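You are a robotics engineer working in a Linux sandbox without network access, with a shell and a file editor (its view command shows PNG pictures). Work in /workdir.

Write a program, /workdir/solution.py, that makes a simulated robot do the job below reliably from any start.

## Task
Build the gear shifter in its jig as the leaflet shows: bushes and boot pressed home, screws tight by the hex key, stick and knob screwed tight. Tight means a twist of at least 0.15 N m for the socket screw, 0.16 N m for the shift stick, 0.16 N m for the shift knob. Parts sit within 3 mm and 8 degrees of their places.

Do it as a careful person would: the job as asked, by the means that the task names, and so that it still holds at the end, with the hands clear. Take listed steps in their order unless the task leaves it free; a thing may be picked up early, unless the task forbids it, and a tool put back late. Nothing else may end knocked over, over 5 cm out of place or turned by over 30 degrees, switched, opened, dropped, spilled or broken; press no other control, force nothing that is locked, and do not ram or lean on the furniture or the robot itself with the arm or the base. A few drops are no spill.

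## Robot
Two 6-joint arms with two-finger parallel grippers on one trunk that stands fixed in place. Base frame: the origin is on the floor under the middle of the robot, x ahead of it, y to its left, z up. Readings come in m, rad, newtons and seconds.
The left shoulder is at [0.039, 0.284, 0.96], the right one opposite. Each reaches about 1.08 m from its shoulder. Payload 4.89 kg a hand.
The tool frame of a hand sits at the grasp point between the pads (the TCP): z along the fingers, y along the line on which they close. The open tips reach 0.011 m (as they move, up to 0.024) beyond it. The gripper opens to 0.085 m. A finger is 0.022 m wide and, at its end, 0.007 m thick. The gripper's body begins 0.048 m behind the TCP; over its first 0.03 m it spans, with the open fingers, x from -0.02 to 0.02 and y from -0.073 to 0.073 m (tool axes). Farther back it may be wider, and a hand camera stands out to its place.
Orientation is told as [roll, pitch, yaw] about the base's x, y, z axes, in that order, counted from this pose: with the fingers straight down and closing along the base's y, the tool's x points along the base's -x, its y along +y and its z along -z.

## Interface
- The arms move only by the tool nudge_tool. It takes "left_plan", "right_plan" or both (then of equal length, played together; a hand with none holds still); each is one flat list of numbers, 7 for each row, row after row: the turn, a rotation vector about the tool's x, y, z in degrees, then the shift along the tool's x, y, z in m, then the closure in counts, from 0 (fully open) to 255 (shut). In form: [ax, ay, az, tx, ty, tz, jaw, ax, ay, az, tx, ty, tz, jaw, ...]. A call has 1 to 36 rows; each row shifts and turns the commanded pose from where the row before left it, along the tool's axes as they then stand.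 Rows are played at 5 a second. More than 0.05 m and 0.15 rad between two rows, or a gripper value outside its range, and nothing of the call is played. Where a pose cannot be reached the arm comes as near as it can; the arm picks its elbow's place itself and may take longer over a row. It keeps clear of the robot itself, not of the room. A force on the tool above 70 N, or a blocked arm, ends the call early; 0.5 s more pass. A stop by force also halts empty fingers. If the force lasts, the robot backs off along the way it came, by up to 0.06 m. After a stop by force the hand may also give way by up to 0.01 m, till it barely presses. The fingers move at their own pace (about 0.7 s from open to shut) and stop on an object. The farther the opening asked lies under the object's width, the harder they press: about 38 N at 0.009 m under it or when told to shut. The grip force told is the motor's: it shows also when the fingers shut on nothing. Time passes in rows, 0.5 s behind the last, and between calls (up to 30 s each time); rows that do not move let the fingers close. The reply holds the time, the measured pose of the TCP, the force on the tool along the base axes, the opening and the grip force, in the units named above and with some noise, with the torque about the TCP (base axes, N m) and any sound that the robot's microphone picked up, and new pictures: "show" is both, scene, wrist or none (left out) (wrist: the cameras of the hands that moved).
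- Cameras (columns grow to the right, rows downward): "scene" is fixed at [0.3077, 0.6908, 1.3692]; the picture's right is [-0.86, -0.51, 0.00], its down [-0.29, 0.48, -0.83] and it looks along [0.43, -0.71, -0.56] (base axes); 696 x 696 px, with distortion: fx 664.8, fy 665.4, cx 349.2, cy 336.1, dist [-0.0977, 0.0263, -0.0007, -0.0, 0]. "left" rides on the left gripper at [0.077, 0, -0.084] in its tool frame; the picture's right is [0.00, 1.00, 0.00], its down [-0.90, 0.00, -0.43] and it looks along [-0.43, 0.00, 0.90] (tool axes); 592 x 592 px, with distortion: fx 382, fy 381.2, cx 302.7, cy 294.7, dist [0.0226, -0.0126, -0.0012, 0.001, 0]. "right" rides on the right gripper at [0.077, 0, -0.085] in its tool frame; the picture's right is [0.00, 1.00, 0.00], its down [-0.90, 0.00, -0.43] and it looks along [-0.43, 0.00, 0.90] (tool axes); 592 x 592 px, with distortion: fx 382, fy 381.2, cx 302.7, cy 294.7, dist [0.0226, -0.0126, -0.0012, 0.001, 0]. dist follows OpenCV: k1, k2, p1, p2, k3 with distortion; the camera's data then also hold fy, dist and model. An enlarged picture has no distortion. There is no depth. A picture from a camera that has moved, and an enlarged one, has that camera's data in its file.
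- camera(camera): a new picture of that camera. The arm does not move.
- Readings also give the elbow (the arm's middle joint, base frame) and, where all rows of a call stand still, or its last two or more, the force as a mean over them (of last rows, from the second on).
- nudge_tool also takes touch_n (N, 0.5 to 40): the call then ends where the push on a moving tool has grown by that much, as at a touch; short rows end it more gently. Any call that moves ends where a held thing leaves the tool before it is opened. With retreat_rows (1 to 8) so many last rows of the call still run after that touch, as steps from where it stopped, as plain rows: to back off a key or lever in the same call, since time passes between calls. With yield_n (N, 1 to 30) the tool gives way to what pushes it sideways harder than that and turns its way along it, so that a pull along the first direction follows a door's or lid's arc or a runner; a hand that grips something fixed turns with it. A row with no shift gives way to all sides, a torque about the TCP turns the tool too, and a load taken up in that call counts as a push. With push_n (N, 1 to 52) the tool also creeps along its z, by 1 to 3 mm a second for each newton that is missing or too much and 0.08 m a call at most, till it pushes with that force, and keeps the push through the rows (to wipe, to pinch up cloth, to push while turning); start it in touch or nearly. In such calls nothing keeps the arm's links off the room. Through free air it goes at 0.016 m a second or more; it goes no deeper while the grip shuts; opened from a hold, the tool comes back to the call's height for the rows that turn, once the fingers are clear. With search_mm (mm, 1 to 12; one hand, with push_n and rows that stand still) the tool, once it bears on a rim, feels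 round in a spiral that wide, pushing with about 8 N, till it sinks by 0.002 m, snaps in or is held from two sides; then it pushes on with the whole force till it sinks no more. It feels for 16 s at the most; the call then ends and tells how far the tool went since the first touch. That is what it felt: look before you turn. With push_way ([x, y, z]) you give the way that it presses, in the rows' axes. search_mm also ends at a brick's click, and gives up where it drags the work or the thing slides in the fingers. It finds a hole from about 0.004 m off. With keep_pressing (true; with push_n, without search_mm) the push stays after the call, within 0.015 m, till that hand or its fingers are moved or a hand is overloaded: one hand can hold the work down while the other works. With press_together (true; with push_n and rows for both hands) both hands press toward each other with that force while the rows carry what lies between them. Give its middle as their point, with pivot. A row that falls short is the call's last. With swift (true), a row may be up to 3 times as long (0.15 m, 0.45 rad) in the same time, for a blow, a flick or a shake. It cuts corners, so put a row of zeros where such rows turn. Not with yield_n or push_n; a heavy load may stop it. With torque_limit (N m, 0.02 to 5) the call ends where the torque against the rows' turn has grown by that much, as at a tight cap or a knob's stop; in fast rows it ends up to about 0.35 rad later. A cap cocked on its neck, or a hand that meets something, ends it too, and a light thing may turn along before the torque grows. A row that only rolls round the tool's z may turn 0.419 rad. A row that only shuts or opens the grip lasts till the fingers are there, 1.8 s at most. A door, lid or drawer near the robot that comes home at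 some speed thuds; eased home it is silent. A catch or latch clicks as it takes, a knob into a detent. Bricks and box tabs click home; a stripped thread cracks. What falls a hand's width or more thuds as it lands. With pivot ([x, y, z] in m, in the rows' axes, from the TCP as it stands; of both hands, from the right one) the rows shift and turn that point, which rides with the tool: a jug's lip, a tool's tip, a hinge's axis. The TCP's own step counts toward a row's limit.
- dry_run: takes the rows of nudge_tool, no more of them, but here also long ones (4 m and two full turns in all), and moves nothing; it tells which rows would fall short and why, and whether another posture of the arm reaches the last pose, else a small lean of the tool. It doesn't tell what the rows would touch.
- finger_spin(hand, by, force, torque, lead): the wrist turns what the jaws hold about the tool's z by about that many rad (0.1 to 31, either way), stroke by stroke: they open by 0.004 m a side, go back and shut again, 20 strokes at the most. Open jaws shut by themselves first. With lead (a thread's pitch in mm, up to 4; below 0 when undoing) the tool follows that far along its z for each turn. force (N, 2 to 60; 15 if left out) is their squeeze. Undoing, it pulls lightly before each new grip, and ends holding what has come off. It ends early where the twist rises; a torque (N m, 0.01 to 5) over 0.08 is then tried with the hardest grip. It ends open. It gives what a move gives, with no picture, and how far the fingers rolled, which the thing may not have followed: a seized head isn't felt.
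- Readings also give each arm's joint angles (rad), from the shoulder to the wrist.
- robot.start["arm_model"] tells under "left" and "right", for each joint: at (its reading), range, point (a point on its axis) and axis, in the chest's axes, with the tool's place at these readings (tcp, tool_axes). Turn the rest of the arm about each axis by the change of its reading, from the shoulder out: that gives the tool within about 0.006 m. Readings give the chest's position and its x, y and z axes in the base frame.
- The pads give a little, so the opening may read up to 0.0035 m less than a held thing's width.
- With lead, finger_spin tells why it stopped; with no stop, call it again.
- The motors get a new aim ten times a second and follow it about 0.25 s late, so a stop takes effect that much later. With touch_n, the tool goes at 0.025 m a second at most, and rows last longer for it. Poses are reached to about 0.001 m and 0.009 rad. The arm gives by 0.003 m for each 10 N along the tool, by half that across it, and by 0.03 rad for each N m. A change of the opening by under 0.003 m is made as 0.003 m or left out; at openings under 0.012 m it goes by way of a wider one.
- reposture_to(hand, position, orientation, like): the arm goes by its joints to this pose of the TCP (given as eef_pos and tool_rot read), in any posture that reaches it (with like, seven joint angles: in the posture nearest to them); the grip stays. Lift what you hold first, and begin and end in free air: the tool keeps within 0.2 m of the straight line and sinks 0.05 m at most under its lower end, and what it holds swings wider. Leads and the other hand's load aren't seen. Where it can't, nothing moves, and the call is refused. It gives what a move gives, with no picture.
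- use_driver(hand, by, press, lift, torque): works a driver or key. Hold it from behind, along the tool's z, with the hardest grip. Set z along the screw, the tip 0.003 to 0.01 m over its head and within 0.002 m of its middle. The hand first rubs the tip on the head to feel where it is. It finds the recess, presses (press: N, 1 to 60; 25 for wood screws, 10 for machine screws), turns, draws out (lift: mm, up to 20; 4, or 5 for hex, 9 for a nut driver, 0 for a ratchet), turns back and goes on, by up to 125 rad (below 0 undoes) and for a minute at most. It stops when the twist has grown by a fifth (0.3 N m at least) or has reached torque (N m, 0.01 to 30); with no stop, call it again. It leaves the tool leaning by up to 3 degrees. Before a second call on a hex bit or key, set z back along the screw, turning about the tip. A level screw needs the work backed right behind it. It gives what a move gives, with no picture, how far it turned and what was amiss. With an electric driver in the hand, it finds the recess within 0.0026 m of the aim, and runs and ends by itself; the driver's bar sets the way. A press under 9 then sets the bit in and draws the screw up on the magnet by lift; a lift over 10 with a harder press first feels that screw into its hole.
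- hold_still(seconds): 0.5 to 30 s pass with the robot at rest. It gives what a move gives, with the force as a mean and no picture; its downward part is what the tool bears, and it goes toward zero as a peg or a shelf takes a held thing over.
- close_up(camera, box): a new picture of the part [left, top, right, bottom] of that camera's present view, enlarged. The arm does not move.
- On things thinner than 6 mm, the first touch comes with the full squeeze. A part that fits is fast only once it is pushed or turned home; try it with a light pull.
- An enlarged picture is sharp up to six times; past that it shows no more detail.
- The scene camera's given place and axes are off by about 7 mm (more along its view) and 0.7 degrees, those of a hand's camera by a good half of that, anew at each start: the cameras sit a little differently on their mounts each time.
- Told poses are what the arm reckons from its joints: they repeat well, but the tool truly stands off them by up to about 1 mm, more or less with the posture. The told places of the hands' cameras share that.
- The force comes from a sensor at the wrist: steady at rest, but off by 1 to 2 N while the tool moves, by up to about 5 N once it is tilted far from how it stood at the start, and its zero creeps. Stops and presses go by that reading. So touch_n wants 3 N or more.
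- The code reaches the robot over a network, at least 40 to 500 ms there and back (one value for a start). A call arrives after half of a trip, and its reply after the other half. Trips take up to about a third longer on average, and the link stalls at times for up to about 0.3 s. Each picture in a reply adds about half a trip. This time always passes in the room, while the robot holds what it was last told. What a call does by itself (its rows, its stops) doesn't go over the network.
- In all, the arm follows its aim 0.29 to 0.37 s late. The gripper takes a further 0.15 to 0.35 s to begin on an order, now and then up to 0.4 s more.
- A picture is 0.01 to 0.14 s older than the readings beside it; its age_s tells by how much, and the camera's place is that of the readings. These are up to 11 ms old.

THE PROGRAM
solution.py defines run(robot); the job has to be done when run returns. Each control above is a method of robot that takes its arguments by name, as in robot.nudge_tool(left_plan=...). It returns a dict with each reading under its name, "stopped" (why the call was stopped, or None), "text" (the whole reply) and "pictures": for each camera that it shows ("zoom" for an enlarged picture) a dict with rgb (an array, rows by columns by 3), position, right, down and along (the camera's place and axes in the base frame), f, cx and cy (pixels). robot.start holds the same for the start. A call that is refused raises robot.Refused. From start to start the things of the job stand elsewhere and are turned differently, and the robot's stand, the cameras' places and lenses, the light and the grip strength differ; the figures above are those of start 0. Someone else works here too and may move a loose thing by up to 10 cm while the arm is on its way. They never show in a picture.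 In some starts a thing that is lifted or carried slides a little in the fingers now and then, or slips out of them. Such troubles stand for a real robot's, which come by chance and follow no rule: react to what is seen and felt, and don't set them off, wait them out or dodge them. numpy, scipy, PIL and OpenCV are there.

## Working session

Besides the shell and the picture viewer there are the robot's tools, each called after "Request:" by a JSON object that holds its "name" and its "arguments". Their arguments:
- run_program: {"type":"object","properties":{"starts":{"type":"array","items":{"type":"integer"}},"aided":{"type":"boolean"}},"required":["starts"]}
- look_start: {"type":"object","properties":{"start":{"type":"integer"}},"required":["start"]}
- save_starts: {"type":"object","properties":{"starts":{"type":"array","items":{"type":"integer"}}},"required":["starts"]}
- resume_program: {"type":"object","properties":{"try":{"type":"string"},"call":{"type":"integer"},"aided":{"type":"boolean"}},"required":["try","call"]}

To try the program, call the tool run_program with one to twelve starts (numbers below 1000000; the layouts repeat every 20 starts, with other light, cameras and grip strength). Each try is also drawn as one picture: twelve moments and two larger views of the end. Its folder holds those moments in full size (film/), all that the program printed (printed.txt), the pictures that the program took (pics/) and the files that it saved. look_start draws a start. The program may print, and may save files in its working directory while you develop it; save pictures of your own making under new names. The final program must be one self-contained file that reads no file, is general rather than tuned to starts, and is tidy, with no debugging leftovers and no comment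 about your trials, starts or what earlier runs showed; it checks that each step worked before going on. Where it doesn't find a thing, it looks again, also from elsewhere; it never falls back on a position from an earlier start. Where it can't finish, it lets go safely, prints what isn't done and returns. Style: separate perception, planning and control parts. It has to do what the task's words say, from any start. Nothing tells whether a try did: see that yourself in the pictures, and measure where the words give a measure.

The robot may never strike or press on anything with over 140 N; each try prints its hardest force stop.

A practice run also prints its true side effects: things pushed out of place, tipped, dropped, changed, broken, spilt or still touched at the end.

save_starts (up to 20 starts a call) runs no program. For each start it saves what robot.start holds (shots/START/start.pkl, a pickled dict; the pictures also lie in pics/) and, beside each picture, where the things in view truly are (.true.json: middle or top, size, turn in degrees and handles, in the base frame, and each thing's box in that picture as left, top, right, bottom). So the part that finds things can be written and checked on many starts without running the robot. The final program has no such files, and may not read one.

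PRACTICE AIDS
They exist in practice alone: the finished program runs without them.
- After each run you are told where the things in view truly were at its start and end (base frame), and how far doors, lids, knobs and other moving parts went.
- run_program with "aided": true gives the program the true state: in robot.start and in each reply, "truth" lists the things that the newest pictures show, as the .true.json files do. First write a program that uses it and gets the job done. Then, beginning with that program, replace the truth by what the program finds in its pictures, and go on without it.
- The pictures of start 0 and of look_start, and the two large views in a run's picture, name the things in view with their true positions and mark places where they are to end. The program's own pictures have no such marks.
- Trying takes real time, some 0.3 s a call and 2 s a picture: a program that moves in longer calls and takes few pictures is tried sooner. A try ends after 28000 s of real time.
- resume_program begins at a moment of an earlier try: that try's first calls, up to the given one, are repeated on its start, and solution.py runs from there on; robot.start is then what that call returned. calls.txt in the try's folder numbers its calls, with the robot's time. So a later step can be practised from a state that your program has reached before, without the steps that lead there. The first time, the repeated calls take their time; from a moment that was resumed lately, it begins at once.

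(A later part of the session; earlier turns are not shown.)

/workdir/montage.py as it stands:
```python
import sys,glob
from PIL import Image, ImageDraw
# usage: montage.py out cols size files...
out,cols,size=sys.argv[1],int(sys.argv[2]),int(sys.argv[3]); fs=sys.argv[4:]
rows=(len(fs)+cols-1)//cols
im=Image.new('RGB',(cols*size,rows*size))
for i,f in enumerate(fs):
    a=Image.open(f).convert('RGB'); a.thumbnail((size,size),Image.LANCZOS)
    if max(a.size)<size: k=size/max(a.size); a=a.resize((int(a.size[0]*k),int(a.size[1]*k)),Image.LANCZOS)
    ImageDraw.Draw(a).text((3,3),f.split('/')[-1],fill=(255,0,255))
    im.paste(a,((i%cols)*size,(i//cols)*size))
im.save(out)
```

View /tmp/ends.png

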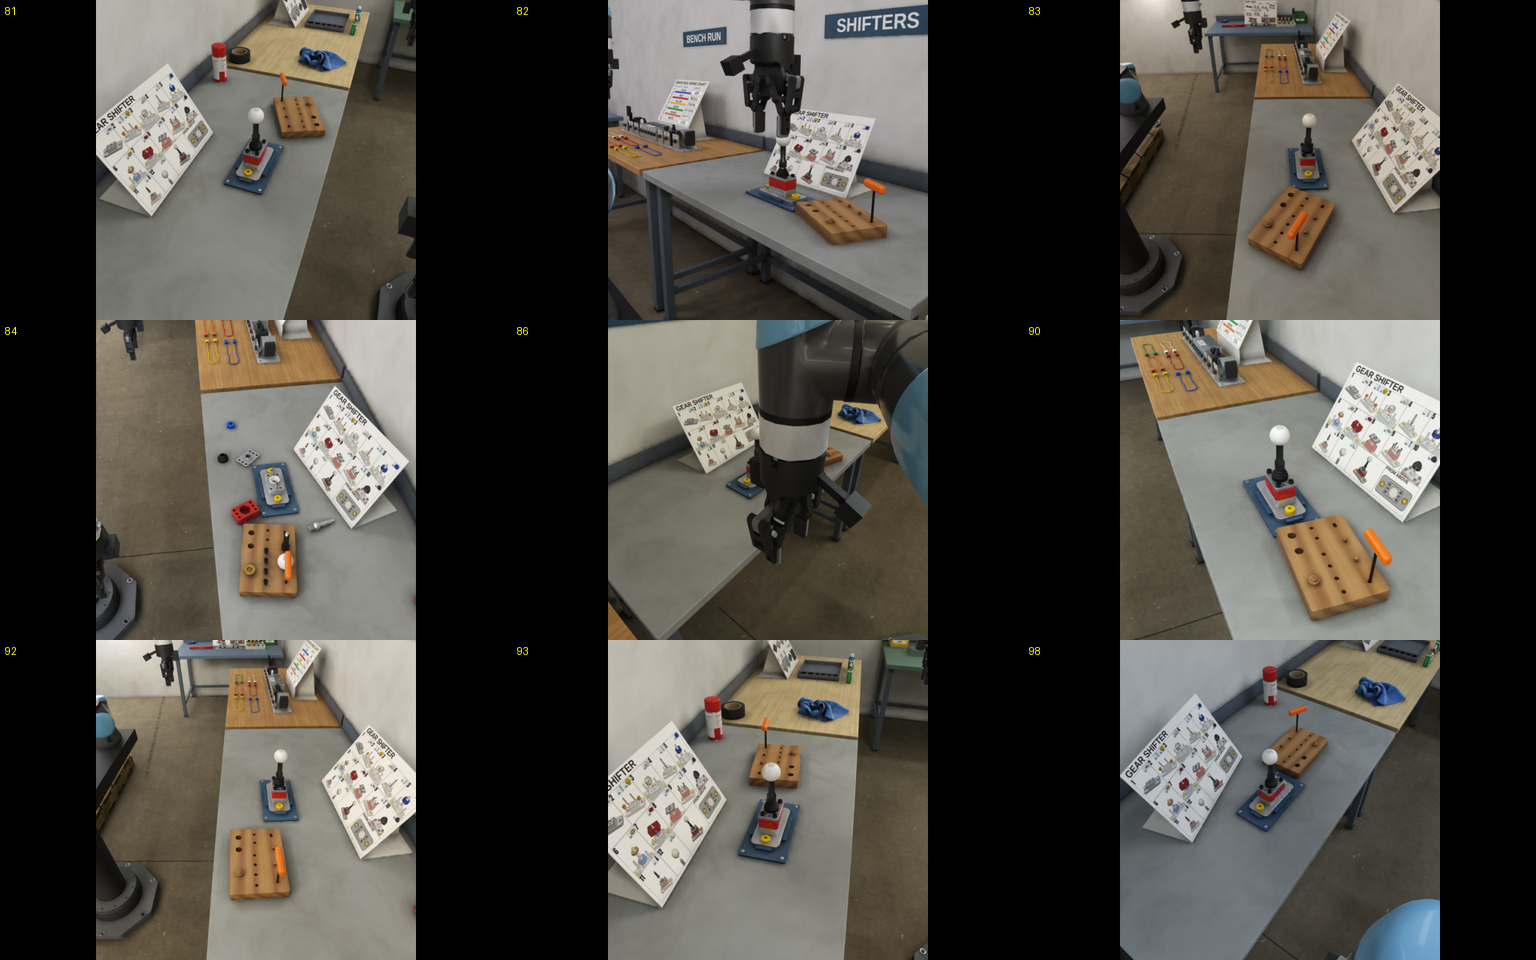

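View /workdir/runs/026_start84/film.png

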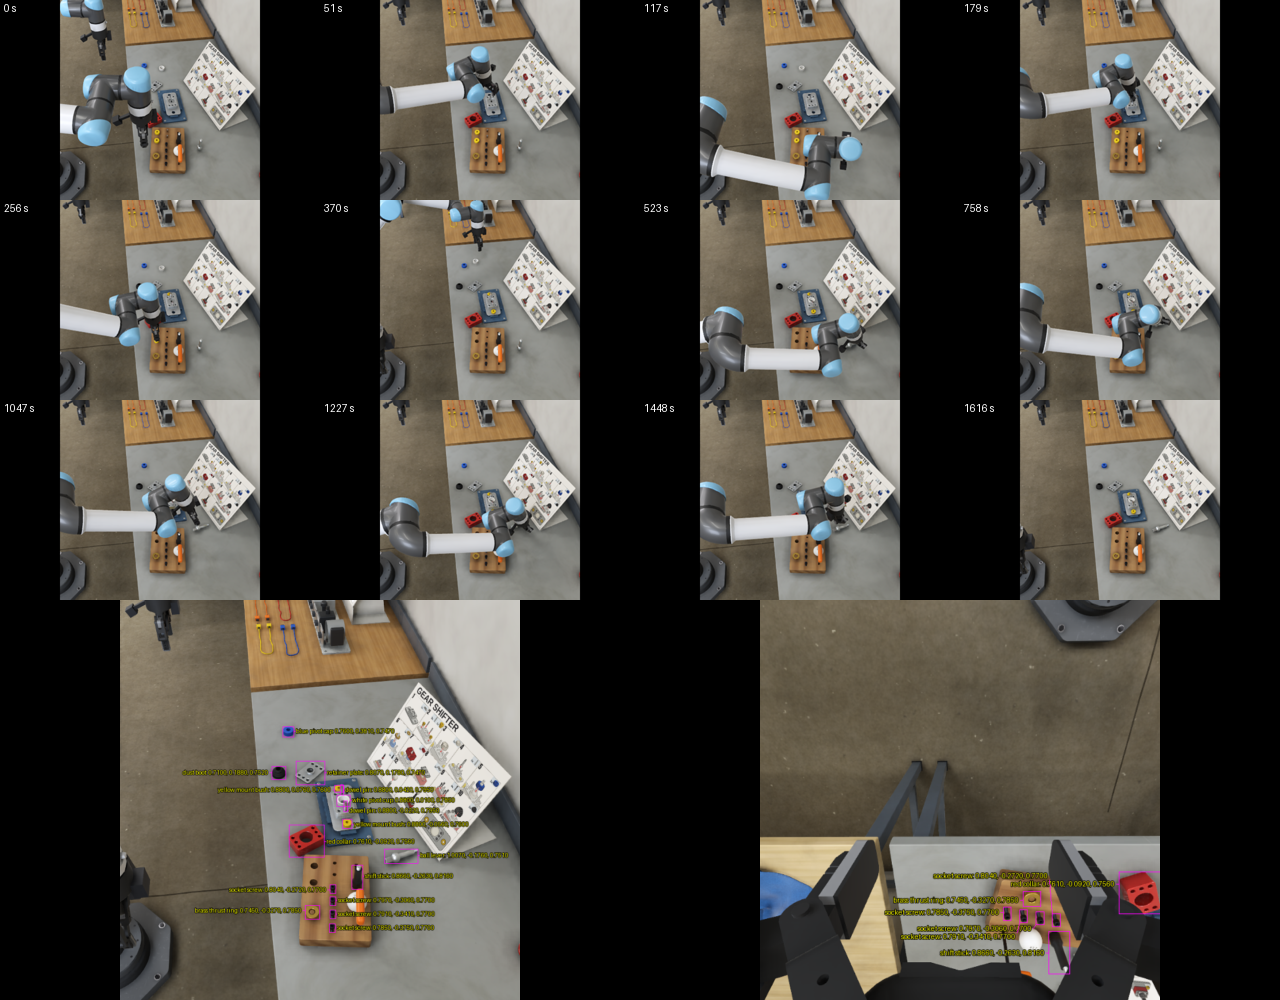

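```bash
cd /workdir && python montage.py /tmp/m.png 6 260 runs/026_start84/pics/{190_right,205_zoom,218_zoom,230_zoom,242_zoom,255_zoom,267_zoom,280_zoom,303_zoom,315_zoom,327_zoom,339_zoom,351_zoom,363_zoom,387_zoom,445_zoom,525_zoom}.png $(ls runs/026_start86/pics/*.png | tail -1); grep -n "def plan_shove" -A48 src/40_planning.py; grep -n "def plan_relay" -A45 src/40_planning.py
```

```text
488:def plan_shove(thing, others):
489-    """The best way to push a hemmed-in thing into the open, or None."""
490-    relief, with_it = Relief(others, thing.middle, 0.45), Relief([thing, *others], thing.middle)
491-    body, skin, best = apply(thing.pose, thing.shape.body), gripper_skin(0), None
492-    for angle in np.arctan2(thing.pose[1, 2], thing.pose[0, 2]) + np.arange(0, 360, 22.5) * DEG:
493-        way = upright((0, 0, 0), angle)[:3, 0]
494-        along = (body - thing.middle) @ way
495-        rear = body[along < along.min() + 5 * MM]
496-        spot = thing.middle + way * (along.min() - 14 * MM)
497-        poses = press_poses(np.array([*spot[:2], max(rear[:, 2].min() + 2 * MM, rear[:, 2].mean() - 6 * MM)]), 0.0)
498-        for side in SHOULDERS:
499-            costs = with_it.costs(side, poses, skin, 30 * MM)
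500-            starts, costs = poses[costs.argsort()[:30]], np.sort(costs)[:30]
501-            for length in np.arange(10, 160, 10) * MM:
502-                there = relief.costs(side, make_pose(length * way) @ starts, skin, 30 * MM)
503-                pushed = body + (length - 5 * MM) * way
504-                costs = np.maximum(costs, there)
505-                if np.isinf(costs.min()):
506-                    break
507-                if relief.gaps(pushed, -2 * MM).min() < min(relief.gaps(body, -2 * MM).min(), 0) - 2 * MM:
508-                    break
509-                cramped = sum(relief.gaps(pushed, room * MM).min() < -2 * MM for room in (8, 16, 24, 32))
510-                totals = 0.3 * costs + there + 3 * cramped + 25 * length
511-                if length > 25 * MM and totals.min() < (best.cost if best else np.inf):
512-                    best = Shove(totals.min(), side, starts[totals.argmin()], length * way)
513-    return best
514-
515-
516-def centred(grip, hold):
517-    """A thing's pose in the tool frame once the pads have drawn it to their middle and squared it."""
518-    axis = np.array([0, np.sign(hold[1, 2]), 0]) if grip.by_ends else unit(hold[:3, 2] * (1, 0, 1))
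519-    side = unit(np.cross(axis, hold[:3, 0])) if grip.round else np.array([0, np.sign(hold[1, 1]), 0])
520-    middle = np.mean(grip.band) * MM * UP
521-    axes = np.column_stack([np.cross(side, axis), side, axis])
522-    return make_pose(apply(hold, middle) * (1, 0, 1) - axes @ middle, axes)
523-
524-
260:def plan_relay(thing, others):
261-    """Poses on a free spot in which a thing can be set down, to be taken from there in a better way; or None."""
262-    tilts = [0]
263-    if thing.fallen:
264-        tilts = [0] * (thing.kind not in TOP_HEAVY) + [RIGHTING_TILT] * (thing.kind in SQUAT) + [thing.shape.lying_tilt]
265-    spots = free_spots(others)
266-    if 180 in thing.shape.tilts and all(np.linalg.norm(spot - thing.middle) > 0.05 for spot in spots):
267-        tilts.append(180)
268-    for tilt in (tilt for tilt in tilts if tilt is not None):
269-        choices = [bench_poses(thing, spot, tilt) for spot in spots]
270-        plans = [(plan_transfer(thing, goals, RELAY_RISE, others), goals) for goals in choices]
271-        if any(plan for plan, _ in plans):
272-            return min(plans, key=lambda entry: entry[0].cost if entry[0] else np.inf)[1]
273-    return None
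274-
275-
276-def plan_set_down(side, thing, hold, grip, others):
277-    """The poses on a free spot that suit a held thing best."""
278-    def cost(goals):
279-        return Relief(others, goals[0][:3, 3]).costs(side, goals @ inverse(hold), grip.skin(3.5), RELAY_RISE).min()
280-
281-    tilts = {0, thing.shape.lying_tilt or 0}
282-    return min((bench_poses(thing, spot, tilt) for tilt in tilts for spot in free_spots(others)), key=cost)
283-
284-
285-def between(side, start, end, shares):
286-    """Poses on the way between two, turned so that the last joint stays within its range."""
287-    angles = []
288-    for pose in (start, end):
289-        roll, pitch, yaw = tool_angles(pose)
290-        _, wrist_turn, heading, _ = posture(side, pose)
291-        guess = heading - wrist_turn
292-        angles.append(np.array([roll, pitch, guess + wrap(yaw - guess)]))
293-    return [tool_pose(start[:3, 3] + share * (end[:3, 3] - start[:3, 3]), angles[0] + share * (angles[1] - angles[0]))
294-            for share in shares]
295-
296-
297-def leg(side, start, end, step, turn_step):
298-    """The rows' poses for a move that starts and ends gently."""
299-    half = between(side, start, end, (0.5,))[0]
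300-    angle = sum(np.linalg.norm(turn_vector(pose[:3, :3].T @ half[:3, :3])) for pose in (start, end))
301-    count = max(np.linalg.norm(end[:3, 3] - start[:3, 3]) / step, angle / turn_step)
302-    if count < 0.02:
303-        return []
304-    paces = np.ones(int(np.ceil(count)) + 1)
305-    paces[[0, -1]] = 0.5
```

View /tmp/m.png

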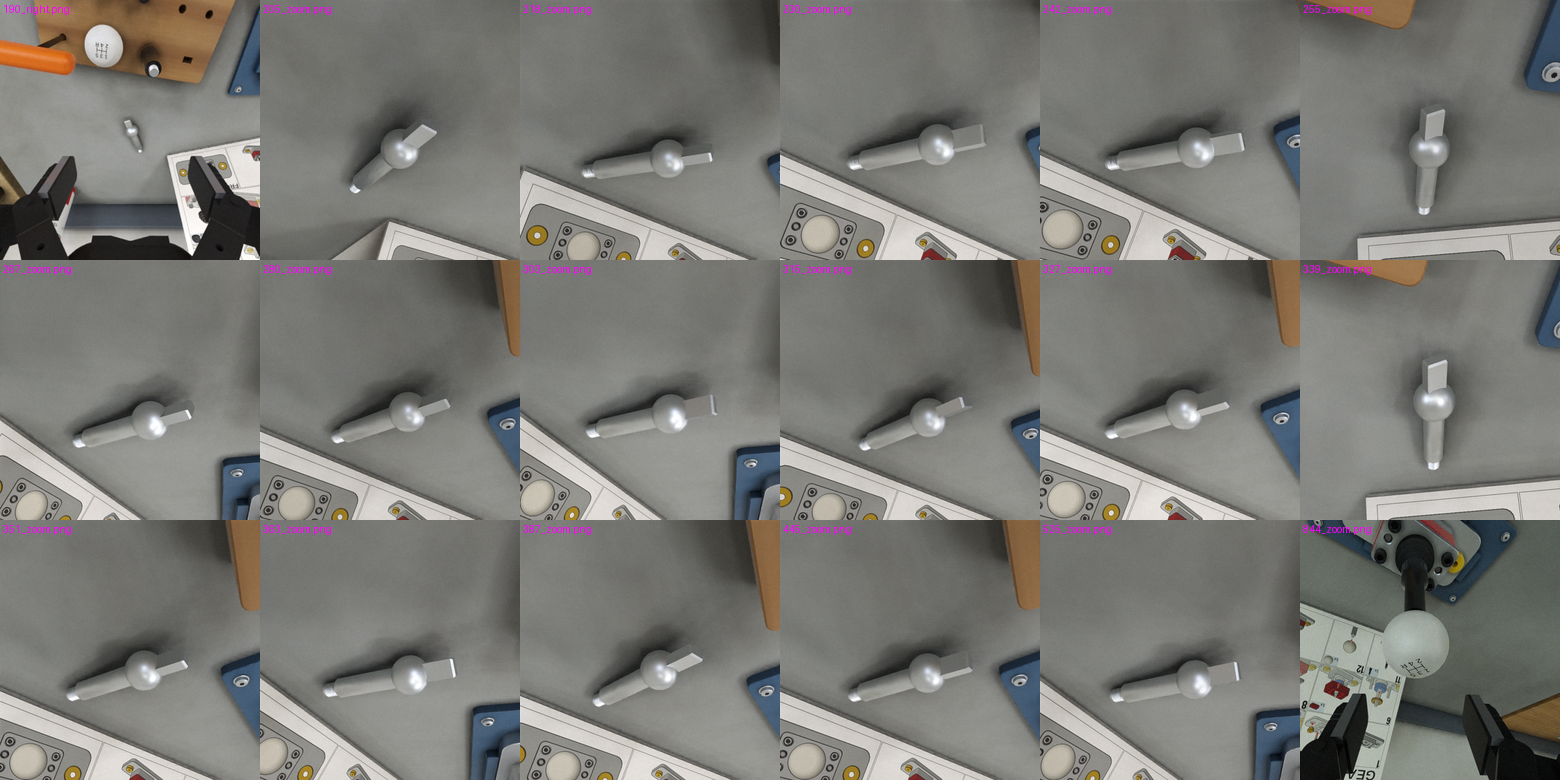

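```bash
cd /workdir && cmp solution.py runs/026_start98/solution.py && cmp solution.py runs/025_start80/solution.py && echo "same as tested" && cat runs/02[56]_start*/printed.txt | python -c "
import sys,re,collections
t=sys.stdin.read()
for k in ('screw','stick','knob'):
    v=[float(x) for x in re.findall(k+r' is tight at ([0-9.]+) N',t)]; print(k,len(v),min(v),max(v))
print(collections.Counter(l for l in t.splitlines() if l.startswith('fitting') or 'snapped' in l or 'built' in l))"
```

```text
same as tested
screw 76 0.24 0.61
stick 19 0.25 0.34
knob 19 0.46 0.91
Counter({'The bush snapped home.': 40, 'The boot snapped home.': 19, 'The shifter is built.': 19, "fitting the lever: the lever can't be laid so that it can be taken": 4, 'fitting the cup: the cup could not be gripped': 3, 'fitting the stick: there is no free way for the arm': 3, 'fitting the boot: the boot is not where it was': 2, 'fitting the screw: the screw slipped out of the fingers': 1, 'fitting the boot: the boot could not be gripped': 1, 'fitting the lever: the lever slipped out of the fingers': 1, "fitting the cup: the cup doesn't go in": 1})
```

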